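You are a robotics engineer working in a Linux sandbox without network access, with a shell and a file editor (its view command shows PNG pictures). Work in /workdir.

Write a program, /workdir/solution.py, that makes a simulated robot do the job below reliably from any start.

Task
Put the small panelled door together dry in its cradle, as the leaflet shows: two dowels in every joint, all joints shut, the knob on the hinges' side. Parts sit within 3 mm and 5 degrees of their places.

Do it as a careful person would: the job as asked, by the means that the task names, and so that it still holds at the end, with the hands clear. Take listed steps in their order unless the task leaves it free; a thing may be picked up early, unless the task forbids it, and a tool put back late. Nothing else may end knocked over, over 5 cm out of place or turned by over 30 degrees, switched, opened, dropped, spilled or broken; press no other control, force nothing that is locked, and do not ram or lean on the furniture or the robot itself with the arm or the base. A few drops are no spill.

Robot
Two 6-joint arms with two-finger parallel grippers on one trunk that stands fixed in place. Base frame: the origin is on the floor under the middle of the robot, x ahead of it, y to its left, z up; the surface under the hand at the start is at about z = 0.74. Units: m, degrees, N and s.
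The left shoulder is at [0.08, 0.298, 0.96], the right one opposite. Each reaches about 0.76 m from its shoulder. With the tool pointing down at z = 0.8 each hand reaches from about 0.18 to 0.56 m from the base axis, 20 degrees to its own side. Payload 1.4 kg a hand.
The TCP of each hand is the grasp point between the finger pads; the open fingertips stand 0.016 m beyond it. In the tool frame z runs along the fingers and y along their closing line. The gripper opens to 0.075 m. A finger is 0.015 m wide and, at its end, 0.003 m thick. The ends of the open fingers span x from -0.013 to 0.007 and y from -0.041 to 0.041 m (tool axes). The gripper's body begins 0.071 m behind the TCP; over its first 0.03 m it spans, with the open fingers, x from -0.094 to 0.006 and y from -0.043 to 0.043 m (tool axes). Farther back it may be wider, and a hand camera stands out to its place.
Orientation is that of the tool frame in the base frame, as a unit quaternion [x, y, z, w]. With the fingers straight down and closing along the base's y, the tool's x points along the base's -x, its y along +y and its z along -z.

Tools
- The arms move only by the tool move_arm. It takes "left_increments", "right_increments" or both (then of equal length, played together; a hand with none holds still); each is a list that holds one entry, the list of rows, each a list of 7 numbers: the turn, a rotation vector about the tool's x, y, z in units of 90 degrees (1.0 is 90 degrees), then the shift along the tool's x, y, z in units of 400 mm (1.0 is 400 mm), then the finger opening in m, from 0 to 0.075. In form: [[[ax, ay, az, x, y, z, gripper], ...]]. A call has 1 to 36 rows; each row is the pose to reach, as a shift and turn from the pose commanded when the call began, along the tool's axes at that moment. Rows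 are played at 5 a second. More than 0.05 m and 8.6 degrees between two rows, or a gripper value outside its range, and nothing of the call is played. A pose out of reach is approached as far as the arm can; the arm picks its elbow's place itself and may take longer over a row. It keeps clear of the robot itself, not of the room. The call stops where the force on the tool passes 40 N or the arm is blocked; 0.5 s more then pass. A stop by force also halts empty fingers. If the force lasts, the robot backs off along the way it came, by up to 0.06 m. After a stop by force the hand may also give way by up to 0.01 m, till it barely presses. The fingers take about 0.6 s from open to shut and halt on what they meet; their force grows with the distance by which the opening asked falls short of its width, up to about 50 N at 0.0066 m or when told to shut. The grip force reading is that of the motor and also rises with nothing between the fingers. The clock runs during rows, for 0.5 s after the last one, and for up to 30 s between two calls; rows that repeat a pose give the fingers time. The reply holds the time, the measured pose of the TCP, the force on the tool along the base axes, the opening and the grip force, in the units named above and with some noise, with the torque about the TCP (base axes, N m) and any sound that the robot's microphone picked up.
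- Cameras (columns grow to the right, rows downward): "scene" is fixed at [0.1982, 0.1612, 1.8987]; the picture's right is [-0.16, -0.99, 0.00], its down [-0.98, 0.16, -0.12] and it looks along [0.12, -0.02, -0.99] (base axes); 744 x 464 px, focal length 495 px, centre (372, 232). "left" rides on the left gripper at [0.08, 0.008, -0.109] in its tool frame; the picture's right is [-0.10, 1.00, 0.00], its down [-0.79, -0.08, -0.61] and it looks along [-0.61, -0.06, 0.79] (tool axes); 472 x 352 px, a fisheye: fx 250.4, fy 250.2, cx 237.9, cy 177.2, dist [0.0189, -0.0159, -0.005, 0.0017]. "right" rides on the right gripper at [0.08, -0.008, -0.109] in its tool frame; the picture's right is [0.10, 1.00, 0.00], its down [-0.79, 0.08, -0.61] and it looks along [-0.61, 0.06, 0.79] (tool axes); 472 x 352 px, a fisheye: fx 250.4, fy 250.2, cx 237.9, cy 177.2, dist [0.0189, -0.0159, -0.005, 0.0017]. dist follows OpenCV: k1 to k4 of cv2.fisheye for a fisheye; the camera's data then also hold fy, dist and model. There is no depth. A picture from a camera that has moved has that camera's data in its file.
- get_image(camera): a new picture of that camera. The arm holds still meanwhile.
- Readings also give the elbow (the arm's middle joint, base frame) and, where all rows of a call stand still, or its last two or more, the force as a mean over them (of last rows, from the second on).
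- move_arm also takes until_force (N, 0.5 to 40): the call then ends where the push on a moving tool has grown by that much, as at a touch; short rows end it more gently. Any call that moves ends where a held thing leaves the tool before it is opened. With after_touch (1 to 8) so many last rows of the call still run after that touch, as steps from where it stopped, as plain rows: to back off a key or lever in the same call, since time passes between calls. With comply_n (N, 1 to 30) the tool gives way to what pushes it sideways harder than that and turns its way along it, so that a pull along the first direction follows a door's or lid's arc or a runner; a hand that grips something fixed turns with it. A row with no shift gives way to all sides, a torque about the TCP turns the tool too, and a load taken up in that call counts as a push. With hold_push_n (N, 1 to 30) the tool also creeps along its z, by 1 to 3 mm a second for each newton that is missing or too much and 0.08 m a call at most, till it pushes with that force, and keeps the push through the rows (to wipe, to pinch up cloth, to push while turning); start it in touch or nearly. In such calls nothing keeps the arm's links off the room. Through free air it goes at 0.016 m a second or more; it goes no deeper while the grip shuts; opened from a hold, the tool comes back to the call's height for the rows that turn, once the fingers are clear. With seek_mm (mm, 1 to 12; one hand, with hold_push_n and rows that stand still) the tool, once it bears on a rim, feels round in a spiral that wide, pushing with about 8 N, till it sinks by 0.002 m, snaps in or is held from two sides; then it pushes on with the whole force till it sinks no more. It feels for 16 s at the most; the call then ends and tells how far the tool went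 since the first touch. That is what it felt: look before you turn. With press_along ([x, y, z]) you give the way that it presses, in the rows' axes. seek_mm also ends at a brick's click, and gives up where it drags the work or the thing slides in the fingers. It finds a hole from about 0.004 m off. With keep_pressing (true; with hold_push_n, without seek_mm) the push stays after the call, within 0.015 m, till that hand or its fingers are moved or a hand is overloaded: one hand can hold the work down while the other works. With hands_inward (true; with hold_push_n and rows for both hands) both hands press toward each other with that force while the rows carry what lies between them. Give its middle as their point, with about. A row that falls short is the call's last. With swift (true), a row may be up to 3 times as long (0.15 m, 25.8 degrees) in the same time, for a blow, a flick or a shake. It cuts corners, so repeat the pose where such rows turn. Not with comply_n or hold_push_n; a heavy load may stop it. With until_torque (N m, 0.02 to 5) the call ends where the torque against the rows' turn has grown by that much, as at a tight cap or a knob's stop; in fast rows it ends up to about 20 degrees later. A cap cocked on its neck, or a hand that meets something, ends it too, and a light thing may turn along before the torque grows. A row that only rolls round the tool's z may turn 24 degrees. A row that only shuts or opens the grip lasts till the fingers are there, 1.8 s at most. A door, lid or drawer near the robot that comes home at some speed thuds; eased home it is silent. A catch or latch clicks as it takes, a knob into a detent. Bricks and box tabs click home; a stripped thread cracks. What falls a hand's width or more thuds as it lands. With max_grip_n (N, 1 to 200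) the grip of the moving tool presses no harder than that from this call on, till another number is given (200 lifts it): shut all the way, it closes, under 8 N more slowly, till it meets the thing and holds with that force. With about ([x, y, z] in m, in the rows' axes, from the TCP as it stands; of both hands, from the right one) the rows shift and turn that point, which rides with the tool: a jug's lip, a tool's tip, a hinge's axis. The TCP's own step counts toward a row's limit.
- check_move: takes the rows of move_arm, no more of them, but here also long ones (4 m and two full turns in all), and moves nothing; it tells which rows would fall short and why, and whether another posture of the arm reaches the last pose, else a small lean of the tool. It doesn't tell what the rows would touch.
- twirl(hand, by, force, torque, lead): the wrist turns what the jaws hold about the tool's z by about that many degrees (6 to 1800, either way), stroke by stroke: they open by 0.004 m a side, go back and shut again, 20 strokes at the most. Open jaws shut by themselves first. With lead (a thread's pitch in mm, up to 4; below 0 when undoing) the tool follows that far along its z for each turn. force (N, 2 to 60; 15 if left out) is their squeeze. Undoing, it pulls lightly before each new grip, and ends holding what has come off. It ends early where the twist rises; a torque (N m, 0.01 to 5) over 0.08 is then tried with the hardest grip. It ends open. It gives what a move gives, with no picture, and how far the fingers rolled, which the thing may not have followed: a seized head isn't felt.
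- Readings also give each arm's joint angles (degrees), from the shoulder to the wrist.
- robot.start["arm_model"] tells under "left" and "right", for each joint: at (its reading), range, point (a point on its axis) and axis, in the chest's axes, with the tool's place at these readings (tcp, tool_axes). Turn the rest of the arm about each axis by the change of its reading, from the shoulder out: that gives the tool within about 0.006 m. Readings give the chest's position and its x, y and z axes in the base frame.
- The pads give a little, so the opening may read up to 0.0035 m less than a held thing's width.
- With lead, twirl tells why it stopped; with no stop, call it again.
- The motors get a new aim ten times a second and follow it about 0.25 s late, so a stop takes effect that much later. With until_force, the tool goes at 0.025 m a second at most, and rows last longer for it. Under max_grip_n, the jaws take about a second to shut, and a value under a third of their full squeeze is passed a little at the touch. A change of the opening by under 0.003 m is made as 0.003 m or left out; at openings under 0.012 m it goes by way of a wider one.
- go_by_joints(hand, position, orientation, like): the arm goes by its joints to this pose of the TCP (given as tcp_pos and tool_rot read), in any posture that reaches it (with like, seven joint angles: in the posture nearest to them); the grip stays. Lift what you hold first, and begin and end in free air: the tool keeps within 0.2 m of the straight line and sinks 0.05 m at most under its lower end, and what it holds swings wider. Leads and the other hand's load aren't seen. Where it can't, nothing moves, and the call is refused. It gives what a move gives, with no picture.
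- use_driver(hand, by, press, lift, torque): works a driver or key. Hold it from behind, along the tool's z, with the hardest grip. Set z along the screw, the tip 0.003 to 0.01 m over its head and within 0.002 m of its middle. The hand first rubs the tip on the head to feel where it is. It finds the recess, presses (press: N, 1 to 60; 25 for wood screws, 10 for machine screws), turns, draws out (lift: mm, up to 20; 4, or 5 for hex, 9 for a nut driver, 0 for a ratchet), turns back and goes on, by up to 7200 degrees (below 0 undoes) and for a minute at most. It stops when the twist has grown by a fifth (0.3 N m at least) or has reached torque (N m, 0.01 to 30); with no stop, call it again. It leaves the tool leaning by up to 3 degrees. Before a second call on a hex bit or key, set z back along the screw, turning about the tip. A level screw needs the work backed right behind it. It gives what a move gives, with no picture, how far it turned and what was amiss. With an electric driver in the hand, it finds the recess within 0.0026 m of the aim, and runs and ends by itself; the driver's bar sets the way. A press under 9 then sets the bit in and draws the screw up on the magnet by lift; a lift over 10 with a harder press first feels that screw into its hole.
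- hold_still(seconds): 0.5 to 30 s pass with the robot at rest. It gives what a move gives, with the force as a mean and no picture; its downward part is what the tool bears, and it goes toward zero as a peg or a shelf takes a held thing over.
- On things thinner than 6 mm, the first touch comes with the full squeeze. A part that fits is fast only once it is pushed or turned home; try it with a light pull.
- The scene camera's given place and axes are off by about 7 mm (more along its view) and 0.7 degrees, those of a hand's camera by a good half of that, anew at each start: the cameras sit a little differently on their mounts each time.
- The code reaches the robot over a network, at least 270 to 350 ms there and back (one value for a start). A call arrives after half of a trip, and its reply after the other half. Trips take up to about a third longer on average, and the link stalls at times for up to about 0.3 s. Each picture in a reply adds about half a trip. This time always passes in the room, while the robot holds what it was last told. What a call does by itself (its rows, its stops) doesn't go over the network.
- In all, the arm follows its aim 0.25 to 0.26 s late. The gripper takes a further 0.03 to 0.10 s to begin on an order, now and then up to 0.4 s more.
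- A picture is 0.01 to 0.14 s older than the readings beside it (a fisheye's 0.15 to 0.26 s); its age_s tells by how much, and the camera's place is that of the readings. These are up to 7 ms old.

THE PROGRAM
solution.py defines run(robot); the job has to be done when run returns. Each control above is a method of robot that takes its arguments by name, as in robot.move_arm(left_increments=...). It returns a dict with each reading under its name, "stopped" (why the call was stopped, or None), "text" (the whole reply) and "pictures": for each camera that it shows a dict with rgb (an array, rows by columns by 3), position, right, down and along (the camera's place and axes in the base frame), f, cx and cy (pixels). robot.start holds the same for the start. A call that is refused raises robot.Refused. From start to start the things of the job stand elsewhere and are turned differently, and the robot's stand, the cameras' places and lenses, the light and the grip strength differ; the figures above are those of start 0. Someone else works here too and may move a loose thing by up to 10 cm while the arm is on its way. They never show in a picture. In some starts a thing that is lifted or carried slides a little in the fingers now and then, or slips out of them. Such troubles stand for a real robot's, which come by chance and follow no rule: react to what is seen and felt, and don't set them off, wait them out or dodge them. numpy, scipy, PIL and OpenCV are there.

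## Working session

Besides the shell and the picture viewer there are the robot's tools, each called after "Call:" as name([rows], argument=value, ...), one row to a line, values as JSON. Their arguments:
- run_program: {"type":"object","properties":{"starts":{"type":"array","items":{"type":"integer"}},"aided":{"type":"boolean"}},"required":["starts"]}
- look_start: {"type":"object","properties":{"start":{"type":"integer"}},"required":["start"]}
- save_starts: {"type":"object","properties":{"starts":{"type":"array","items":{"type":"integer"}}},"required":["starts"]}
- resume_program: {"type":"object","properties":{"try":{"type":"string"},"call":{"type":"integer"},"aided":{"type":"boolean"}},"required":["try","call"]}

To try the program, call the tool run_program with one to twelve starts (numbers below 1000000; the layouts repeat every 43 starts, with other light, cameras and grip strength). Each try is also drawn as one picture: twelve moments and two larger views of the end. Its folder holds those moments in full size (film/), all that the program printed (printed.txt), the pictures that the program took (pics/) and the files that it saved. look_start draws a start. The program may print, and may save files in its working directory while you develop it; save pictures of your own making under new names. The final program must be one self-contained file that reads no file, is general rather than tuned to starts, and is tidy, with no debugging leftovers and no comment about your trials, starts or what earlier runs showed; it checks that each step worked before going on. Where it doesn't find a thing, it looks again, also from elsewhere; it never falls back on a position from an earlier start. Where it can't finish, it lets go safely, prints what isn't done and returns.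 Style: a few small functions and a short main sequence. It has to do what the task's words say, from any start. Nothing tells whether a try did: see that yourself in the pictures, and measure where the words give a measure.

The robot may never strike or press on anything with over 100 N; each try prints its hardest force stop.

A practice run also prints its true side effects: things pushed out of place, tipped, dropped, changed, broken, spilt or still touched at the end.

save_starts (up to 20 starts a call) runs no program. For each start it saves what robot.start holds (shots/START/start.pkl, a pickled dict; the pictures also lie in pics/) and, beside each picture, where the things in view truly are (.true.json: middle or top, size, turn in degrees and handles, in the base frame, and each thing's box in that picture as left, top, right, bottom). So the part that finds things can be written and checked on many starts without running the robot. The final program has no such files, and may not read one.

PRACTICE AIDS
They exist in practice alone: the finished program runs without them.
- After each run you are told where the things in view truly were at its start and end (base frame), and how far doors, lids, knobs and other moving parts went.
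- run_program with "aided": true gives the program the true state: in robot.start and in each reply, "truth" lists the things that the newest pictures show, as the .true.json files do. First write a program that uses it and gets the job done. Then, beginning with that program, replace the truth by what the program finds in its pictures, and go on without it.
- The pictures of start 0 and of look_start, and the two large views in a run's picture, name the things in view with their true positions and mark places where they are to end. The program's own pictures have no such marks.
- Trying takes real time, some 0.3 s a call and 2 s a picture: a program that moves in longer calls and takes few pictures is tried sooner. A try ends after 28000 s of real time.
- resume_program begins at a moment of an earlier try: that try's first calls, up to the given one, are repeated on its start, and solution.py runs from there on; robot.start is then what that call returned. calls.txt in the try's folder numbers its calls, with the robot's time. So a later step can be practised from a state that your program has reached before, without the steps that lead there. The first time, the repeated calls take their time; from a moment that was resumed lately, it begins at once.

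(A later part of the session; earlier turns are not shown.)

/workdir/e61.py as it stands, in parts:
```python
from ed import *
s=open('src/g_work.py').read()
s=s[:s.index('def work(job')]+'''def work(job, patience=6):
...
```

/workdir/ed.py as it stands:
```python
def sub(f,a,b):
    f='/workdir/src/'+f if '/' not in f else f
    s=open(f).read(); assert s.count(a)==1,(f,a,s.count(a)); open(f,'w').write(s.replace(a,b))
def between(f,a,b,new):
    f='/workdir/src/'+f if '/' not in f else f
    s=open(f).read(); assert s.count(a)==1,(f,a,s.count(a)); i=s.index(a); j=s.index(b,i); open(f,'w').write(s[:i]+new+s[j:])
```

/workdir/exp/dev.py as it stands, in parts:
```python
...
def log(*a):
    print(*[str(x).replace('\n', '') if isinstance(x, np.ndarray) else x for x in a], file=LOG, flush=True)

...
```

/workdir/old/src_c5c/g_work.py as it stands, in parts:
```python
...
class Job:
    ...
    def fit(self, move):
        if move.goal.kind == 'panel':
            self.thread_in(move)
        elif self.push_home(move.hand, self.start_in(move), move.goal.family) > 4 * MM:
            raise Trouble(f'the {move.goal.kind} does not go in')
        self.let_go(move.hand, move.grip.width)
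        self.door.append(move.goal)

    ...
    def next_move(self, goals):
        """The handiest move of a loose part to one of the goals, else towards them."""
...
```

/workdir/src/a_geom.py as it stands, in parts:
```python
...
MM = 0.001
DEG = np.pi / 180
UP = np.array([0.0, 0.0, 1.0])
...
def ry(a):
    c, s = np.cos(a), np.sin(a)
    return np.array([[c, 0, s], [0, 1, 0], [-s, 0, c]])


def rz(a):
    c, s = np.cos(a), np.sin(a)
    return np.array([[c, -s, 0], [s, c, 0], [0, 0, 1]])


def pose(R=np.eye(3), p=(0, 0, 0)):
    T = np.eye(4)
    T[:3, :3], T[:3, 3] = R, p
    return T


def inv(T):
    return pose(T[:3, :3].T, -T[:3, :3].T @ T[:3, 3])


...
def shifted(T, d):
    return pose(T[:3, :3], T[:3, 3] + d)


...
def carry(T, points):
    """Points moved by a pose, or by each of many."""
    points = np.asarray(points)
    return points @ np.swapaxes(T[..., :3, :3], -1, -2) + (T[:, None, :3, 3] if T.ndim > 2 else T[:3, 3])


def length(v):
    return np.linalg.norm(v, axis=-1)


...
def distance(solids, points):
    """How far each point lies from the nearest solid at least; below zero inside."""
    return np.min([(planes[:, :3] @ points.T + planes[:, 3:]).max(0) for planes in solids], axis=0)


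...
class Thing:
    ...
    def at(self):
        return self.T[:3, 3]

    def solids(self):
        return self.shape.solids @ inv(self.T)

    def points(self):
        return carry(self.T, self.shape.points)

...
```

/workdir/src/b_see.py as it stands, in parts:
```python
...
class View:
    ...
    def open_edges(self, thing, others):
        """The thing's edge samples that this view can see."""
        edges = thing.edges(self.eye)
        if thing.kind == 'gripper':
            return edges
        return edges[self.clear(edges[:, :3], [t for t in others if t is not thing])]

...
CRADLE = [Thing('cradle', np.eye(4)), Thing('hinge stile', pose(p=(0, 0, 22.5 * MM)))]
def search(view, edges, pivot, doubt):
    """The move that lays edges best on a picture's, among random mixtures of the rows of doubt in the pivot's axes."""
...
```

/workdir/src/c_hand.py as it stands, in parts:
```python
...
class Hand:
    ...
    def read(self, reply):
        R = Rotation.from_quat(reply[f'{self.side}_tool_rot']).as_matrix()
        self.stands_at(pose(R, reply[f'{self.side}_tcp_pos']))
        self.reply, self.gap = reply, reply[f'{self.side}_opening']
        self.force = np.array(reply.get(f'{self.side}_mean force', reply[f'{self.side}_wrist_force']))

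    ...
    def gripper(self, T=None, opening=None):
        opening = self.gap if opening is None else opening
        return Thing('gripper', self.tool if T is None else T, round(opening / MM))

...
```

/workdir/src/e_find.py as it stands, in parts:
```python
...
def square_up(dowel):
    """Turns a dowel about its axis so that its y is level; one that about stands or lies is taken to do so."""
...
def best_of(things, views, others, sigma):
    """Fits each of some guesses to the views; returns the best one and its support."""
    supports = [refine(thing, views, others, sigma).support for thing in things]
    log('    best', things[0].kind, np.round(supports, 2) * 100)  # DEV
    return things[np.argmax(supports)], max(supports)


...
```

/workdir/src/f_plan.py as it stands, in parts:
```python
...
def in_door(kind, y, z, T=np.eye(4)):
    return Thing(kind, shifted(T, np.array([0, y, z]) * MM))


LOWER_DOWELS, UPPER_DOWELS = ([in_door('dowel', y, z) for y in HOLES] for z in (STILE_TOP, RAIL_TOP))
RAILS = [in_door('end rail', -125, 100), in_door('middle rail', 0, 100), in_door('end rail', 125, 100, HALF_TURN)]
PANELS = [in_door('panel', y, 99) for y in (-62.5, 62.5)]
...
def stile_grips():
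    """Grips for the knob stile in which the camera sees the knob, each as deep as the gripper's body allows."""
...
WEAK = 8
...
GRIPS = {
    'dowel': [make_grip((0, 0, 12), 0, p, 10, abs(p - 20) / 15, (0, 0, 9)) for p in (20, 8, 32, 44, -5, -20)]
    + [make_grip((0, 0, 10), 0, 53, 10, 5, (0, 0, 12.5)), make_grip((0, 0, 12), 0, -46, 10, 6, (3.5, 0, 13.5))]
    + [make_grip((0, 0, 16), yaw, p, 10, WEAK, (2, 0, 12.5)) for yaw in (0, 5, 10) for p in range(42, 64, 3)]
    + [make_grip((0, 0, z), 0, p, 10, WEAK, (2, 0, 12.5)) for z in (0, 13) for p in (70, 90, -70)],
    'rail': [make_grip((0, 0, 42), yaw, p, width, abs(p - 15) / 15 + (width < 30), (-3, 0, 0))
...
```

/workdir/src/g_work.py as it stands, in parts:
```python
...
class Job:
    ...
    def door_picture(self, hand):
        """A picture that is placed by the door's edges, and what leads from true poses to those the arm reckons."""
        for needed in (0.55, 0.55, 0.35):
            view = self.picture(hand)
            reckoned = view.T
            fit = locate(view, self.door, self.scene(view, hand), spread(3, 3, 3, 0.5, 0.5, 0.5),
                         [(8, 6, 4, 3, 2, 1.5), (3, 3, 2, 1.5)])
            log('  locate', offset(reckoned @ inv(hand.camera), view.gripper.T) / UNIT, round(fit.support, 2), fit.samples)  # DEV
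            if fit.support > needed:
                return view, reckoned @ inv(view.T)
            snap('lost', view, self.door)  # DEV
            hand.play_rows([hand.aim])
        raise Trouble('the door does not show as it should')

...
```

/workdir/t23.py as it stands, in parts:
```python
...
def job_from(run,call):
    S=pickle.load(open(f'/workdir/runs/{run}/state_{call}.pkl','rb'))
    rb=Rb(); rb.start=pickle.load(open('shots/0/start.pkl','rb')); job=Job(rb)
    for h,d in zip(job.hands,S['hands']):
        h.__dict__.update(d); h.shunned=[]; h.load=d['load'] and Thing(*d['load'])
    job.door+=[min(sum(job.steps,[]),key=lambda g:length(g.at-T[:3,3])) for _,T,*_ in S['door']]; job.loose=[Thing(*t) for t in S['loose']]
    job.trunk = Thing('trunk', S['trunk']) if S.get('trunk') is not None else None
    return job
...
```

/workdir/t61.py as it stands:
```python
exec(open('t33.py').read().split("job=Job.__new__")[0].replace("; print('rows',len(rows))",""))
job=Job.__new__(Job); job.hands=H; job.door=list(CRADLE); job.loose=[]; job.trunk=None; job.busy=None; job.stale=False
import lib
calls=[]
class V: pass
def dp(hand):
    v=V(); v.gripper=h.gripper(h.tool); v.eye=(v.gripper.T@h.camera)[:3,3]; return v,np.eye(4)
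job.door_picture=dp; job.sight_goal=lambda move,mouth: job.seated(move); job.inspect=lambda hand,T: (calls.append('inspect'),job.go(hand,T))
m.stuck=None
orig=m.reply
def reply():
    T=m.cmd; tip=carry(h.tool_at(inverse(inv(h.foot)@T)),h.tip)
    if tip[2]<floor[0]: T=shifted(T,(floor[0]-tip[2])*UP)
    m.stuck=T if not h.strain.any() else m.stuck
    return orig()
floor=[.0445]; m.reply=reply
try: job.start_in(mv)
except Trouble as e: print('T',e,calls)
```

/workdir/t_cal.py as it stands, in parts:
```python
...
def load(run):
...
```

```bash
cd /workdir && cat src/e_find.py
```

```text
# ---------------------------------------------------------------- finding things

class Space:
    """The cells above the table through which the views don't see its blue, and that no known thing fills."""
    CELL, CORNER, SIZE = 2.5 * MM, np.array([-252.5, -602.5, 5]) * MM, (230, 481, 24)

    def __init__(self, views, known):
        self.views, self.known, self.cells = views, [], np.indices(self.SIZE, np.int16).reshape(3, -1).T
        votes, self.slopes = np.zeros(len(self.cells), np.uint8), lru_cache(None)(View.slopes)
        for view in views:
            votes += self.look_up(view, view.warmth < 0.15)
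            self.cells, votes = self.cells[votes < 2], votes[votes < 2]
        for thing in known:
            self.add(thing)

    def at_cells(self, measure):
        """A measure of points, taken at each cell."""
        parts = np.array_split(self.cells, 1 + len(self.cells) // 40000)
        return np.concatenate([measure(part * self.CELL + self.CORNER) for part in parts])

    def look_up(self, view, mask):
        """What a mask over a view holds at each cell."""
        mask = mask.astype(np.uint8)
        return self.at_cells(lambda points: sample(mask, uv := view.project(points), cv2.INTER_NEAREST) * view.shows(uv))

    def add(self, thing):
        self.known.append(thing)
        self.cells = self.cells[self.at_cells(lambda points: distance(thing.solids(), points) > MM)]

    def guesses(self, kind, rests, least):
        """Of poses with these rotations and heights, those that strange wood fills best and surrounds least."""
        shape, wood = SHAPES[kind], np.zeros(self.SIZE, np.float32)
        votes = sum(self.look_up(view, view.strange_wood(self.known)) for view in self.views)
        wood[tuple(self.cells.T)] = 1 if kind == 'leaflet' else np.minimum(0.2 + votes / 10, 1)
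        probes = np.random.default_rng(0).uniform(shape.points.min(0) - 0.01, shape.points.max(0) + 0.01, (20000, 3))
        depth = distance(shape.solids, probes)
        core, halo = probes[(depth < -2 * MM) & (depth > -0.01)], probes[(depth > 4 * MM) & (depth < 9 * MM)]
        rows, small = [], kind == 'dowel'
        for k, (R, z) in enumerate(rests):
            cells = self.cells[self.cells[:, 2] == round(((z if small else 0.012) - self.CORNER[2]) / self.CELL)]
            cells = (cells if small else cells[~(cells[:, :2] % 2).any(1)]) * (1, 1, 0)
            shares = []
            for points in (core, halo):
                points = points @ R.T + (z - self.CORNER[2]) * UP
                points = points[(points[:, 2] > -2 * MM) & (points[:, 2] < (0.055 if small else 0.018))][:40]
                indices = (np.ravel_multi_index((cells + step).T, self.SIZE, 'clip') for step in np.round(points / self.CELL).astype(int))
                shares.append(sum(wood.flat[index] for index in indices) / len(points))
            fill, places = shares[0] - 0.6 * shares[1], cells * self.CELL + (*self.CORNER[:2], z)
            rows.append(np.c_[fill, np.full(len(cells), k), places][fill > least])
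        rows = np.vstack(rows)
        rows = rows[np.argsort(-rows[:, 0])[:60000 if small else 2000]]
        poses = np.array([pose(R) for R, _ in rests])[rows[:, 1].astype(int)]
        poses[:, :3, 3] = rows[:, 2:]
        best = np.flatnonzero(self.borne(poses) | (not small))[:9000]
        match = np.concatenate([self.rate(kind, part, 1 if small else 3) for part in np.array_split(poses[best], 4)])
        return poses[best][np.argsort(-least * rows[best, 0] - match)]

    def borne(self, poses):
        """Which of these dowels don't stand upright in the air or in a solid thing."""
        feet, borne = poses[:, :3, 3] - 20 * MM * UP, abs(poses[:, 2, 2]) < np.cos(7 * DEG)
        for thing in self.known:
            gap = distance(thing.solids(), feet + 2.5 * MM * UP)
            borne |= (distance(thing.solids(), feet - 2.5 * MM * UP) < 0) & ((gap > 0) | (thing.kind == 'rack'))
        return borne | (feet[:, 2] < 2.5 * MM)

    def rate(self, kind, poses, leeway):
        """How well the upper edges of a shape match the views at each of many poses."""
        edges, small = SHAPES[kind].edges[SHAPES[kind].edges[:, 2] > -12 * MM], kind == 'dowel'
        edges = edges[::1 + len(edges) // 50]
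        total, count = 0, 2
        for view in self.views:
            turned = facing(kind, poses, view.eye)
            uv = view.project(carry(turned, edges[:, :3]))
            run = view.project(carry(turned, edges[:, :3] + 1e-4 * edges[:, 3:])) - uv
            match, weight = view.match(uv, run, self.slopes(view, leeway)).mean(1), view.shows(uv).mean(1)
            if small:
                tops = carry(turned, [(0, 0, 17 * MM)])[:, 0]
                weight = view.clear(tops, self.known) * np.minimum(1, (0.3 / length(view.eye - tops)) ** 2)
                match *= weight * (sample(view.warmth, view.project(tops)) > 0.6)
            total, count = total + match, count + weight
        return total / count

    def best_fit(self, kind, T):
        """A thing fitted to the views from this pose and from the likeliest ones near it, with its support."""
        freedom = spread(3, 3, 3, 8, 8, 8) if kind == 'dowel' else spread(5, 5, 0, 0, 0, 8 if kind.endswith('rail') else 2)
        best, random = (0, Thing(kind, T)), np.random.default_rng(0)
        for _ in range(4):
            thing = Thing(kind, T)
            for reaches in ((4, 3, 3), (3, 2, 1.5)):
                fit = refine(thing, self.views, self.known, freedom, reaches)
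            best = max(best, (fit.support * (fit.samples > 80), thing), key=lambda pair: pair[0])
            if not 0.25 < best[0] < 0.68 or not self.plausible(best[1]):
                break
            centre = pose(p=best[1].at)
            near = centre @ twists(0.7 * freedom * random.normal(size=(400, 6))) @ inv(centre) @ best[1].T
            T = near[np.argmax(self.rate(kind, near, 1))]
        return best

    def find(self, kind, rests, total, wood=0.3, support=0.45):
        """Looks for things of a kind until so many are known; returns the new ones."""
        found, missing = [], total - sum(thing.kind.endswith(kind) for thing in self.known)
        poses = self.guesses(kind, rests, wood) if missing > 0 else []
        for _ in range(missing + 6):
            if len(found) == missing or not len(poses):
                break
            score, thing = self.best_fit(kind, poses[0])
            good = score > support and self.plausible(thing)
            log('   ', kind, thing.at / MM, 'tilt %.0f' % (np.arccos(abs(thing.T[2, 2]).clip(0, 1)) / DEG), round(score, 2), 0, self.rate(kind, thing.T[None], 1)[0], good)  # DEV
            if good:
                found.append(thing)
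                self.add(thing)
                poses = poses[distance(thing.solids(), poses[:, :3, 3]) > 4.5 * MM]
            else:
                poses = poses[length(poses[:, :3, 3] - poses[0, :3, 3]) > 7 * MM]
        return found

    def plausible(self, thing):
        body = 0.8 * thing.points() + 0.2 * thing.at
        depth = min(np.percentile(distance(t.solids(), body), 50 if t.kind == 'rack' else 10) for t in self.known)
        return min(depth, body[:, 2].min() + MM) > 0 and (thing.kind != 'dowel' or self.borne(thing.T[None]) & (self.rate('dowel', thing.T[None], 1) > 0.16))


def refine(thing, views, others, sigma, reaches=(4, 3, 2, 1.5)):
    """Moves a thing to where the views show it, by about sigma in the bench's axes."""
    fit = align([thing], views, others, sigma, pose(p=thing.at), reaches)
    thing.T = fit.move @ thing.T
    return fit


def resting(kind, yaws, R=np.eye(3)):
    """Rotations and heights of a shape that rests on the table."""
    return [(rz(yaw * DEG) @ R, -(SHAPES[kind].points @ R[2]).min()) for yaw in yaws]


HALF_TURN = pose(rz(np.pi))
UPRIGHT_DOWELS = [(np.eye(3), z * MM) for z in (20, 26, 30, 42)]
FALLEN_DOWELS = resting('dowel', range(0, 180, 15), ry(90 * DEG)) + [
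    (rz(yaw * DEG) @ ry(tilt * DEG), z * MM) for tilt, heights in ((70, (12, 20, 28)), (50, (15, 22, 30)), (25, (20, 28)))
    for z in heights for yaw in range(0, 360, 20)]
FALLEN_RAILS = resting('rail', range(0, 180, 6), ry(90 * DEG)) + resting('rail', range(0, 180, 6), rx(90 * DEG))


def groove_shade(rail, side, shift, views, others):
    """How much darker than beside it a rail is where it may have a groove, if that lies aside by a shift in mm."""
    spots = np.array([(shift, side * 22, z) for z in (-55, 55)] + [(shift, side * 25, z) for z in (-20, 10, 40)]) * MM
    normals = np.array([-UP, UP] + [(0, side, 0)] * 3) @ rail.T[:3, :3].T
    rows = [carry(rail.T, spots + (x * MM, 0, 0)) for x in (-7, 0, 7)]
    shade, count = 0, 1e-9
    for view in views:
        sight = view.eye - rows[1]
        weight = (normals * sight).sum(1).clip(0) ** 2 / length(sight) ** 6
        weight *= np.all([view.clear(row, [t for t in others if t is not rail]) for row in rows], axis=0)
        one, middle, other = (sample(view.tones, view.project(row))[:, 0] for row in rows)
        shade, count = shade + weight @ (1 - middle / np.minimum(one, other)).clip(-0.2), count + weight.sum()
    return shade / count


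def note_grooves(rail, views, others):
    """Notes for both narrow sides of a rail the darkest groove that has been seen there."""
    shades = [max(groove_shade(rail, side, shift, views, others) for shift in (-2.5, 0, 2.5)) for side in (1, -1)]
    log('    grooves', np.array(shades))  # DEV
    rail.shades = np.maximum(rail.shades, shades)


def name_rails(rails, door):
    """The rail whose sides are most alike is the middle one; the others are turned to have the groove along their y."""
    middle = max(rails, key=lambda rail: min(rail.shades) - max(rail.shades) / 2, default=None)
    for rail in rails:
        rail.kind = 'middle rail' if rail is middle and RAILS[1] not in door else 'end rail'
        if rail.kind == 'end rail' and rail.shades[1] > rail.shades[0]:
            rail.T, rail.shades = rail.T @ HALF_TURN, rail.shades[::-1]


def square_up(dowel):
    """Turns a dowel about its axis so that its y is level; one that about stands or lies is taken to do so."""
    axis = dowel.T[:3, 2] * np.copysign(1, dowel.T[2, 2])
    tilt = np.arccos(min(axis[2], 1))
    tilt = 0 if tilt < 7 * DEG else 90 * DEG if tilt > 83 * DEG else tilt
    lying = tilt == 90 * DEG and dowel.at[2] < 8 * MM
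    dowel.T = pose(rz(np.arctan2(axis[1], axis[0])) @ ry(tilt), (*dowel.at[:2], 5 * MM if lying else dowel.at[2]))


def best_of(things, views, others, sigma):
    """Fits each of some guesses to the views; returns the best one and its support."""
    supports = [refine(thing, views, others, sigma).support for thing in things]
    log('    best', things[0].kind, np.round(supports, 2) * 100)  # DEV
    return things[np.argmax(supports)], max(supports)


def find_trunk(views, hands, things):
    """The robot's own trunk, placed by the lower edge of the plate at its front."""
    x, y, _ = np.mean([(hand.base - hand.foot)[:3, 3] for hand in hands], axis=0)
    guesses = [Thing('trunk', pose(p=(x + more * MM, y, -BENCH_GUESS[2, 3]))) for more in range(-32, 33, 8)]
    trunk, support = best_of(guesses, views, things, spread(5, 0, 0, 0, 0, 0))
    return trunk if support > 0.5 else None


def panel_in(stand, side, space):
    """The panel that stands or leans in a slot of the stand, if there is one."""
    panels = [Thing('panel', stand.T @ pose(ry(lean * DEG), (0, side * 60 * MM, 3 * MM)) @ pose(p=(0, 0, 49 * MM)))
              for lean in (0, -2, 2, -4, 4)]
    panel, support = best_of(panels, space.views, space.known, spread(2, 2, 0.3, 1, 1, 1))
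    return panel if support > 0.3 else None


def take_stock(views, door, earlier):
    """The loose things that the views show. Dowels and rails known from earlier are first sought where they were."""
    space = Space(views, door)
    for thing in (t for t in earlier if t.family in ('dowel', 'rail')):
        support, found = space.best_fit(thing.kind, thing.T)
        thing = replace(thing, T=found.T)
        gone = sum(view.misses(thing, space.known) for view in views) > 1
        log('    earlier', thing.kind, thing.at / MM, round(support, 2), gone)  # DEV
        if support > 0.55 and not gone and space.plausible(thing):
            space.add(thing)
    space.find('leaflet', resting('leaflet', range(-20, 21, 2)), 1)
    space.find('rack', resting('rack', range(0, 180, 3)), 1)
    for stile in space.find('knob stile', resting('knob stile', range(0, 360, 2)), 1):
        knobs = [carry(stile.T, [(side * 27 * MM, y * MM, 0) for y in (-5, 0, 5)]) for side in (-1, 1)]
        seen = [sum((sample(view.warmth, view.project(knob)) > 0.15) | ~view.clear(knob, []) for view in views) for knob in knobs]
        log('    knob', seen)  # DEV
        if seen[1].sum() > seen[0].sum():
            stile.T = stile.T @ HALF_TURN
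    space.find('stand', resting('stand', range(0, 180, 3)), 1)
    for stand, side in product([t for t in space.known if t.kind == 'stand'], (-1, 1)):
        if panel := panel_in(stand, side, space):
            space.add(panel)
    space.find('rail', resting('rail', range(0, 180, 10)), 3)
    space.find('rail', FALLEN_RAILS, 3)
    for rests, wood, support in ((UPRIGHT_DOWELS, 0.05, 0.55), (FALLEN_DOWELS, 0.45, 0.33), (UPRIGHT_DOWELS, 0.3, 0.55)):
        space.find('dowel', rests, 12, wood, support)
    loose = space.known[len(door):]
    for thing in loose:
        if thing.family == 'rail':
            note_grooves(thing, views, space.known)
        elif thing.kind == 'dowel':
            square_up(thing)
    name_rails([thing for thing in loose if thing.family == 'rail'], door)
    return loose


def farther_than_it_looks(thing, view):
    """A dowel seems nearer than it is, the more so the flatter it is seen: this shift makes up for that."""
    sight = (thing.at - view.eye) / length(thing.at - view.eye)
    return sight * min(0.5 / sight[2] ** 2, 3) * MM * (thing.kind == 'dowel')


def seen_in_door(part, views, things):
    """A part of the door as the views show it: as it should be if they hardly show it, None if it is gone."""
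    seen, pivot = Thing(part.kind, part.T), pose(p=part.at)
    others = [seen if t is part else t for t in things]
    view = max(views, key=lambda view: len(view.open_edges(seen, others)))
    edges = view.open_edges(seen, others)
    if len(edges) < 12:
        return seen
    rise, tilt = {'panel': (15, 0.2), 'stile': (10, 2)}.get(part.family, (5, 0.2))
    move = search(view, edges, pivot, np.diag(spread(0, 0, rise, tilt, 0, 0))[2:4])
    sigma = spread(0.5, 0.5, 10, tilt, 0.2, 0.3)
    fit = max((align([seen], views, others, sigma, pivot, move=move) for move in (np.eye(4), move)),
              key=lambda fit: fit.support - 0.1 * (abs(fit.move[2, 3]) > 2 * MM))
    seen.T = fit.move @ seen.T
    log('  seen', part.kind, part.at[1:] / MM, round(move[2, 3] / MM, 1), offset(part.T, seen.T) / UNIT, round(fit.support, 2), fit.samples)  # DEV
    return seen if fit.support > (0.2 if part.kind == 'panel' else 0.35) else None
```

```bash
cd /workdir && python - <<'E'
import glob,json,re
seen={}
for f in sorted(glob.glob('shots/*/pics/*.true.json')+glob.glob('shots/*/*.true.json')):
    s=int(f.split('/')[1])%43
    d=json.load(open(f)); d=d if isinstance(d,list) else d.get('things',d)
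    for t in d:
        if 'dowel' in t['name'] and 'holder' not in t['name'] and t.get('tilt',0)>4 and t['tilt']<176:
            c=t.get('centre') or t.get('middle')
            seen[(s,tuple(round(x,2) for x in c))]=(c,t['tilt'])
for k,v in sorted(seen.items()): print(k[0],v)
for f in sorted(glob.glob('runs/04[1245]_start*/log.txt')):
    st=[l for l in open(f) if l.startswith('stock')]
    if st:
        m=re.findall(r"\('dow', -?\d+, -?\d+, -?\d+, \d+\)",st[0])
        if m: print(f.split('/')[1],int(f.split('start')[1].split('/')[0])%43,m)
E
```

```text
2 ([0.366, -0.327, 0.76], 25)
16 ([0.439, 0.146, 0.748], 100)
18 ([0.557, -0.343, 0.76], 26)
18 ([0.555, -0.009, 0.745], 90)
21 ([0.486, -0.193, 0.745], 90)
23 ([0.513, -0.079, 0.755], 52)
31 ([0.385, 0.2, 0.745], 90)
32 ([0.482, -0.202, 0.745], 90)
42 ([0.461, -0.016, 0.745], 90)
42 ([0.514, -0.013, 0.745], 90)
041_start15 15 ["('dow', 82, -526, 19, 13)"]
042_start64 21 ["('dow', 89, -263, 5, 90)"]
042_start75 32 ["('dow', -63, -122, 5, 90)"]
045_start107 21 ["('dow', 91, -263, 9, 75)"]
045_start118 32 ["('dow', -62, -122, 5, 90)"]
```

```bash
cd /workdir && python - <<'E'
import glob,re
out=[]
for f in sorted(glob.glob('runs/04[1245]_start*/log.txt')):
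    txt=open(f).read()
    for blk in re.split(r'\n(?=(?:AGAIN )?MOVE)',txt)[1:]:
        h=blk.split('\n')[0]
        if 'knob stile' in h and '177.5' in h:
            blk=blk.split('== checkpoint')[0].split('TROUBLE')[0]
            loc=[' '.join(l.split()[-2:]) for l in blk.split('\n') if l.startswith('  locate')]
            seat=[' '.join(l.split()[-2:]) for l in blk.split('\n') if l.startswith('  seat')]
            pr=[l.split()[1]+':'+l.split(']')[0].split()[-1] for l in blk.split('\n') if l.startswith('  press')]
            if loc: out.append((int(h.split()[-3]),h.split()[-5],f.split('/')[1],loc[:3],seat[:2],pr[:5]))
for o in sorted(out): print(*o)
E
cat t63.py; cat lib.py | head -40
```

```text
-30 -90 045_start132 ['0.93 99', '0.97 98'] ['0.0 0', '0.0 0'] ['7:-1.3', '13:-3.6', '16:-3.7', '0:-3.']
-15 -90 045_start126 ['0.95 78', '0.94 83'] ['0.0 0', '0.0 0'] ['7:3.9', '13:-2.5', '16:-2.4', '0:-2.8']
-15 90 042_start54 ['0.98 72', '0.96 75'] ['0.0 0', '0.0 0'] ['7:3.7', '13:-0.', '16:-0.3', '0:-1.6']
0 -90 041_start20 ['0.95 97', '0.83 92'] ['0.0 0', '0.0 0'] ['7:2.2', '12:-8.3', '16:-9.7', '19:-9.8', '8:-10.7']
0 -90 042_start77 ['0.96 106', '0.99 99'] ['0.0 0', '0.0 0'] ['7:11.1', '13:1.1', '16:0.2', '0:-0.1']
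0 -90 044_start103 ['0.97 74', '0.96 67'] ['0.0 0', '0.0 0'] ['7:20.2', '13:7.8', '13:0.6', '16:-1.1', '19:-1.9']
0 -90 044_start96 ['0.98 107', '0.99 97'] ['0.0 0', '0.0 0'] ['7:6.5', '13:0.9', '16:0.4', '0:0.5']
0 -90 045_start107 ['0.97 90', '0.98 91'] ['0.0 0', '0.0 0'] ['7:3.9', '13:0.7', '16:-0.3', '19:-1.5', '25:-2.6']
0 -90 045_start123 ['0.98 106', '0.95 99'] ['0.0 0', '0.0 0'] ['7:20.2', '13:19.4', '16:17.9', '19:0.7', '13:-1.3']
0 90 041_start12 ['0.98 55', '0.91 82'] ['0.0 0', '0.0 0'] ['7:12.6', '12:0.1', '16:-0.8', '8:-0.9', '0:-0.9']
0 90 041_start5 ['0.98 93', '1.0 103', '0.99 90'] ['0.0 0', '0.0 0'] ['7:19.7', '13:19.7', '16:19.7', '19:19.2', '0:18.5']
0 90 044_start116 ['0.98 95', '0.81 154', '0.98 95'] ['0.0 0', '0.0 0'] ['7:20.3', '13:19.8', '16:19.4', '19:18.9', '0:18.1']
15 -90 042_start67 ['0.98 73', '0.96 75'] ['0.0 0', '0.0 0'] ['7:4.2', '13:0.5', '16:0.5', '0:-0.4']
15 -90 044_start108 ['0.99 29', '1.0 28'] ['0.0 0', '0.0 0'] ['7:21.5', '13:20.9', '16:17.6', '19:2.9', '13:1.5']
15 -90 044_start114 ['0.98 93', '0.99 94'] ['0.0 0', '0.0 0'] ['7:7.1', '13:1.', '16:0.6', '0:0.9']
15 -90 044_start119 ['0.99 88', '0.97 70'] ['0.0 0', '0.0 0'] ['7:3.3', '13:0.9', '16:0.2', '0:0.5']
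15 90 045_start127 ['0.94 125', '0.94 125'] ['0.0 0', '0.0 0'] ['7:20.2', '13:19.7', '16:19.2', '19:17.9', '0:17.2']
19 -90 045_start127 ['0.64 841', '0.62 849'] [] ['13:3.1', '16:0.3', '19:-0.3', '0:-0.4']
30 -90 044_start111 ['1.0 30', '1.0 38'] ['0.0 0', '0.0 0'] ['7:6.4', '13:1.7', '16:0.2', '19:-0.5', '0:0.6']
30 -90 044_start99 ['0.95 56', '0.95 56'] ['0.0 0', '0.0 0'] ['7:3.2', '13:0.2', '16:-0.4', '0:-1.1']
30 -90 045_start101 ['0.96 67', '0.95 68'] ['0.95 9', '0.0 0'] ['7:5.1', '13:1.8', '16:0.8', '19:-0.', '0:-0.4']
30 90 041_start29 ['0.92 64', '0.94 66'] ['0.0 0', '0.0 0'] ['7:1.6', '12:-1.2', '16:-1.1', '8:-2.', '0:-2.8']
45 -90 045_start138 ['0.0 0', '0.0 0', '0.0 0'] [] []
from t45 import *
import glob
print([gd(g) for g in GRIPS['stile'] if g.T[1,3]>0])
for run in sorted(glob.glob('runs/045_start*')+glob.glob('runs/044_start*')):
    import re
    m=re.search(r'MOVE @(\d+) \w+ knob stile',open(run+'/log.txt').read())
    if not m: continue
    c=max(int(f.split('_')[-1][:-4]) for f in glob.glob(f'{run}/state_*.pkl') if int(f.split('_')[-1][:-4])<=int(m[1]))
    job=job_from(run[5:],c)
    m=next_move(job.hands,job.things,job.loose,job.steps[-1]); print(run[5:],m.hand.side,gd(m.grip),'%.1f'%m.cost,m.goal.at/MM)
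import glob,pickle,json,sys,time
for f in sorted(glob.glob('/workdir/src/[a-w]_*.py')): exec(compile(open(f).read(),f,'exec'))
np.set_printoptions(precision=2,suppress=True,linewidth=180)
def save(name,ims,cols=2,s=1.0):
    ims=[cv2.resize(i,None,fx=s,fy=s,interpolation=cv2.INTER_CUBIC if s>=1 else cv2.INTER_AREA) for i in ims]
    H=max(i.shape[0] for i in ims); W=max(i.shape[1] for i in ims)
    ims=[cv2.copyMakeBorder(i,0,H-i.shape[0],0,W-i.shape[1],0) for i in ims]
    while len(ims)%cols: ims.append(ims[0]*0)
    cv2.imwrite('/workdir/v/'+name+'.png',np.vstack([np.hstack(ims[i:i+cols]) for i in range(0,len(ims),cols)])[...,::-1])
def mkview(d):
    v=View.__new__(View); v.__dict__=dict(d); v.gripper=d['gripper'] and Thing('gripper',*d['gripper']); return v
def overlay(v,things,s=2,col=(255,0,0),others=None):
    im=cv2.resize(v.rgb,None,fx=s,fy=s,interpolation=cv2.INTER_CUBIC)
    for t in things:
        e=v.open_edges(t,[o for o in (others or things) if o.kind!='gripper'])
        for u in v.project(carry(t.T,e[:,:3])): cv2.circle(im,tuple((((u+.5)*s-.5)*16).astype(int)),10,col,-1,shift=4)
    return im
UNIT=np.array([MM]*3+[DEG]*3)
def log(*a): print(*a)
def cut(v,point,r=60,s=3,things=(),others=None):
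    u=v.project(np.array([point]))[0]
    if not v.shows(u): return None
    M=np.array([[s,0,(r-u[0])*s],[0,s,(r-u[1])*s]],float)
    im=cv2.warpAffine(v.rgb,M,(2*r*s,2*r*s),flags=cv2.INTER_CUBIC)
    for t in things:
        for p in v.project(v.open_edges(t,[o for o in (others or things) if o.kind!='gripper'])[:,:3]): cv2.circle(im,tuple(((M@[*p,1])*16).astype(int)),10,(0,255,0),-1,shift=4)
    return im
def truth(st):
    return json.load(open(f'/workdir/shots/{st}/pics/000_scene.true.json'))['things']
def views_of(st):
    return [mkview(d) for d in pickle.load(open(f'/workdir/runs/019_start{st}/cal.pkl','rb'))['views']]
```

```bash
cd /workdir && cat > t68.py <<'E'
from snaps import *
S=load('045_start101'); v=[d for d in S if d['tag']=='goal'][-1]['v']
mount=inv(v.gripper.T)@v.T
door=list(CRADLE)+LOWER_DOWELS+RAILS+PANELS+UPPER_DOWELS
goal=in_door('knob stile',0,177.5)
for g in GRIPS['stile']:
    if g.cost>=WEAK: continue
    T=shifted(goal.T,35*MM*UP)@g.T
    v.gripper=Thing('gripper',T,24); v.T=T@mount
    st=Thing('knob stile',shifted(goal.T,35*MM*UP))
    n=[len(v.open_edges(t,door+[st])) for t in door]
    own=len(v.open_edges(st,door+[st]))
    cam=carry(inv(st.T),v.eye)/MM
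    print('pitch %.0f'%(np.arctan2(-T[2,0],-T[2,2])/DEG),(g.T[:3,3]/MM).round(),'%.1f'%g.cost,'door',n[:2],sum(n[2:]),'own',own,'cam',cam.round())
E
OMP_NUM_THREADS=1 python t68.py | awk 'NR<=32'; grep -n "def locate" -A22 src/b_see.py
```

```text
pitch -30 [ 0. 50.  9.] 4.1 door [113, 0] 0 own 74 cam [-11.  38. 140.]
pitch -22 [ 0. 32.  2.] 2.5 door [110, 0] 0 own 70 cam [-11.   2. 130.]
pitch -22 [ 0. 38.  2.] 2.8 door [112, 0] 0 own 69 cam [-11.   8. 130.]
pitch -22 [ 0. 50.  2.] 3.4 door [103, 0] 0 own 68 cam [-11.  20. 130.]
pitch -15 [ 0. 26.  2.] 1.9 door [97, 0] 0 own 67 cam [-11. -19. 126.]
pitch -15 [ 0. 32.  2.] 2.2 door [98, 0] 0 own 66 cam [-11. -13. 126.]
pitch -15 [ 0. 38.  2.] 2.5 door [103, 0] 0 own 66 cam [-11.  -7. 126.]
pitch -15 [ 0. 50.  2.] 3.1 door [100, 0] 0 own 67 cam [-11.   5. 126.]
pitch -0 [ 0. 26.  2.] 1.4 door [91, 0] 0 own 68 cam [-11. -50. 110.]
pitch -0 [ 0. 32.  2.] 1.7 door [93, 0] 0 own 67 cam [-11. -44. 110.]
pitch -0 [ 0. 38.  2.] 2.0 door [92, 0] 0 own 67 cam [-11. -38. 110.]
pitch -0 [ 0. 50.  2.] 2.6 door [85, 0] 0 own 69 cam [-11. -26. 110.]
pitch 15 [ 0. 26.  2.] 1.9 door [100, 0] 0 own 82 cam [-11. -75.  86.]
pitch 15 [ 0. 32.  2.] 2.2 door [96, 0] 0 own 82 cam [-11. -69.  86.]
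pitch 15 [ 0. 38.  2.] 2.5 door [90, 0] 0 own 81 cam [-11. -63.  86.]
pitch 15 [ 0. 50.  2.] 3.1 door [79, 0] 0 own 86 cam [-11. -51.  86.]
pitch 22 [ 0. 26.  9.] 2.6 door [107, 0] 0 own 96 cam [-11. -85.  80.]
pitch 22 [ 0. 32.  2.] 2.5 door [107, 0] 0 own 91 cam [-11. -79.  73.]
pitch 22 [ 0. 38.  2.] 2.8 door [96, 0] 0 own 91 cam [-11. -73.  73.]
pitch 22 [ 0. 50.  2.] 3.4 door [82, 0] 0 own 86 cam [-11. -61.  73.]
pitch 30 [ 0. 26.  9.] 2.9 door [109, 0] 0 own 97 cam [-11. -94.  64.]
pitch 30 [ 0. 32.  2.] 2.7 door [107, 0] 0 own 79 cam [-11. -88.  57.]
pitch 30 [ 0. 38.  2.] 3.0 door [107, 0] 0 own 77 cam [-11. -82.  57.]
pitch 30 [ 0. 50.  2.] 3.6 door [92, 0] 0 own 73 cam [-11. -70.  57.]
pitch 38 [ 0. 26. 15.] 3.6 door [86, 0] 0 own 83 cam [ -11. -100.   53.]
pitch 38 [ 0. 32.  9.] 3.5 door [80, 0] 0 own 82 cam [-11. -94.  47.]
pitch 38 [ 0. 38.  9.] 3.8 door [79, 0] 0 own 80 cam [-11. -88.  47.]
pitch 38 [ 0. 50.  9.] 4.4 door [76, 0] 0 own 78 cam [-11. -76.  47.]
pitch -30 [  0. -50.   9.] 4.1 door [139, 0] 0 own 74 cam [ 11. -38. 140.]
pitch -22 [  0. -32.   2.] 2.5 door [130, 0] 0 own 70 cam [ 11.  -2. 130.]
pitch -22 [  0. -38.   2.] 2.8 door [132, 0] 0 own 69 cam [ 11.  -8. 130.]
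pitch -22 [  0. -50.   2.] 3.4 door [127, 0] 0 own 68 cam [ 11. -20. 130.]
163:def locate(view, landmarks, others, sigma, attempts):
164-    """Corrects a view's pose by the edges of things whose places are known: by the best of fits with different reaches."""
165-    fit = max((align(landmarks, [view], others, sigma, view.T, reaches) for reaches in attempts),
166-              key=lambda fit: fit.support - length(carry(fit.move, view.gripper.at) - view.gripper.at) / (100 * MM))
167-    view.move(inv(fit.move) @ view.T)
168-    return fit
169-
170-
171-CRADLE = [Thing('cradle', np.eye(4)), Thing('hinge stile', pose(p=(0, 0, 22.5 * MM)))]
172-
173-
174-def search(view, edges, pivot, doubt):
175-    """The move that lays edges best on a picture's, among random mixtures of the rows of doubt in the pivot's axes."""
176-    edges = edges[::1 + len(edges) // 300]
177-    run = view.project(edges[:, :3] + 1e-4 * edges[:, 3:]) - view.project(edges[:, :3])
178-    random, mixtures = np.random.default_rng(0), np.zeros((1, len(doubt)))
179-    for count, scale, leeway in ((1500, 1.3, 5), (500, 0.35, 4), (350, 0.2, 2), (250, 0.1, 1)):
180-        mixtures = np.resize(mixtures, (count * len(doubt), len(doubt)))
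181-        mixtures[30:] += scale * random.normal(size=mixtures[30:].shape)
182-        moves = pivot @ twists(mixtures @ doubt) @ inv(pivot)
183-        slopes = view.slopes(leeway)
184-        score = np.concatenate([view.match(view.project(carry(part, edges[:, :3])), run, slopes).mean(1)
185-                                for part in np.array_split(moves, 3 * len(doubt))])
```

```bash
cd /workdir && python - <<'E'
from ed import *
between('src/e_find.py','def square_up(dowel):','def best_of(','''def square_up(dowel, things):
    """Turns a dowel about its axis so that its y is level; one that about stands or lies is taken to do so."""
    axis = dowel.T[:3, 2] * np.copysign(1, dowel.T[2, 2])
    propped = min(distance(t.solids(), dowel.points()).min() for t in things if t is not dowel) < 2.5 * MM
    tilt = np.arccos(min(axis[2], 1))
    tilt = 0 if tilt < 7 * DEG else 90 * DEG if tilt > (83 if propped else 65) * DEG else tilt
    on_table = tilt == 90 * DEG and (dowel.at[2] < 8 * MM or not propped)
    dowel.T = pose(rz(np.arctan2(axis[1], axis[0])) @ ry(tilt), (*dowel.at[:2], 5 * MM if on_table else dowel.at[2]))


''')
sub('src/e_find.py','            square_up(thing)\n','            square_up(thing, space.known)\n')
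sub('src/g_work.py','''            if fit.support > needed:
                return view, reckoned''','''            if fit.support > needed or fit.samples < 15:
                return view, reckoned''')
E
grep -n "def square_up" -A12 src/e_find.py | head -16; cat > t69.py <<'E'
from t45 import *
import glob,re
for run in ['045_start112','045_start122','045_start118','045_start138','045_start124']:
    cs=sorted(int(f.split('_')[-1][:-4]) for f in glob.glob(f'runs/{run}/state_*.pkl'))
    m=re.search(r'MOVE @(\d+) \w+ knob stile',open('runs/'+run+'/log.txt').read())
    c=max(x for x in cs if not m or x<=int(m[1]))
    job=job_from(run,c)
    job.door+=[g for g in UPPER_DOWELS if all(length(g.at-t.at)>.008 for t in job.door)]
    for k in range(3):
        m=next_move(job.hands,job.things,job.loose,job.steps[-1]); print(run,m.hand.side,gd(m.grip),'%.1f'%m.cost,m.thing.at/MM,m.goal.at/MM)
        if m.goal in job.steps[-1]: break
        job.loose.remove(m.thing); job.loose.append(m.goal)
E
OMP_NUM_THREADS=1 python t69.py 2>&1 | tail -12; cat exp/all.py build.sh
```

```text
176:def square_up(dowel, things):
177-    """Turns a dowel about its axis so that its y is level; one that about stands or lies is taken to do so."""
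178-    axis = dowel.T[:3, 2] * np.copysign(1, dowel.T[2, 2])
179-    propped = min(distance(t.solids(), dowel.points()).min() for t in things if t is not dowel) < 2.5 * MM
180-    tilt = np.arccos(min(axis[2], 1))
181-    tilt = 0 if tilt < 7 * DEG else 90 * DEG if tilt > (83 if propped else 65) * DEG else tilt
182-    on_table = tilt == 90 * DEG and (dowel.at[2] < 8 * MM or not propped)
183-    dowel.T = pose(rz(np.arctan2(axis[1], axis[0])) @ ry(tilt), (*dowel.at[:2], 5 * MM if on_table else dowel.at[2]))
184-
185-
186-def best_of(things, views, others, sigma):
187-    """Fits each of some guesses to the views; returns the best one and its support."""
188-    supports = [refine(thing, views, others, sigma).support for thing in things]
045_start112 right y90 p0 z2 26 3.9 [-150.23 -240.07   22.5 ] [-164.79 -125.96   22.5 ]
045_start112 left y90 p-22 z2 32 7.8 [-164.79 -125.96   22.5 ] [  0.    0.  177.5]
045_start122 right y-90 p0 z2 -26 4.6 [-124.55 -328.32   22.5 ] [-198.32  -83.51   22.5 ]
045_start122 left y90 p-22 z2 32 7.6 [-198.32  -83.51   22.5 ] [  0.    0.  177.5]
045_start118 right y-90 p-29 z9 -50 8.3 [-148.49 -141.23   22.5 ] [  0.    0.  177.5]
045_start138 left y90 p-22 z2 32 8.3 [-134.67  -60.35   22.5 ] [  0.    0.  177.5]
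045_start124 right y90 p0 z2 26 3.7 [-164.63 -168.38   22.5 ] [-172.08 -120.06   22.5 ]
045_start124 left y90 p-22 z2 32 10.7 [-172.08 -120.06   22.5 ] [  0.    0.  177.5]

@guarded
def run(robot):
    global JOB
    JOB = job = Job(Recorder(robot))
    log("FINISHED", work(job, 3))
    job.park()
    log('END', [[g.kind for g in s] for s in job.missing()]); print('missing', sum(map(len, job.missing())), 'surveys', job.surveys)
#!/bin/sh
cd /workdir; cat src/[a-w]_*.py exp/dev.py exp/$1.py > solution.py; python -m py_compile solution.py
```

```bash
cd /workdir && ./build.sh all && rm -rf old/src_c13a && cp -r src old/src_c13a
OMP_NUM_THREADS=1 timeout 200 python t61.py 2>&1 | tail -5
```

```text
  press 13 12 [ 2.24 -0.38 21.76] [-0.08 -0.47 -0.  ] [0 0 0]
  press 3 0 [ 0.77 -0.13 20.34] [-0.03 -0.16  0.  ] [0 0 0]
  touch [ 3.67 -0.9   0.34] -0.7 0.4
  press 0 0 [-0.08  0.02 20.31] [0.   0.02 0.  ] [0 0 0]
T the dowel does not go in ['inspect', 'inspect']
```

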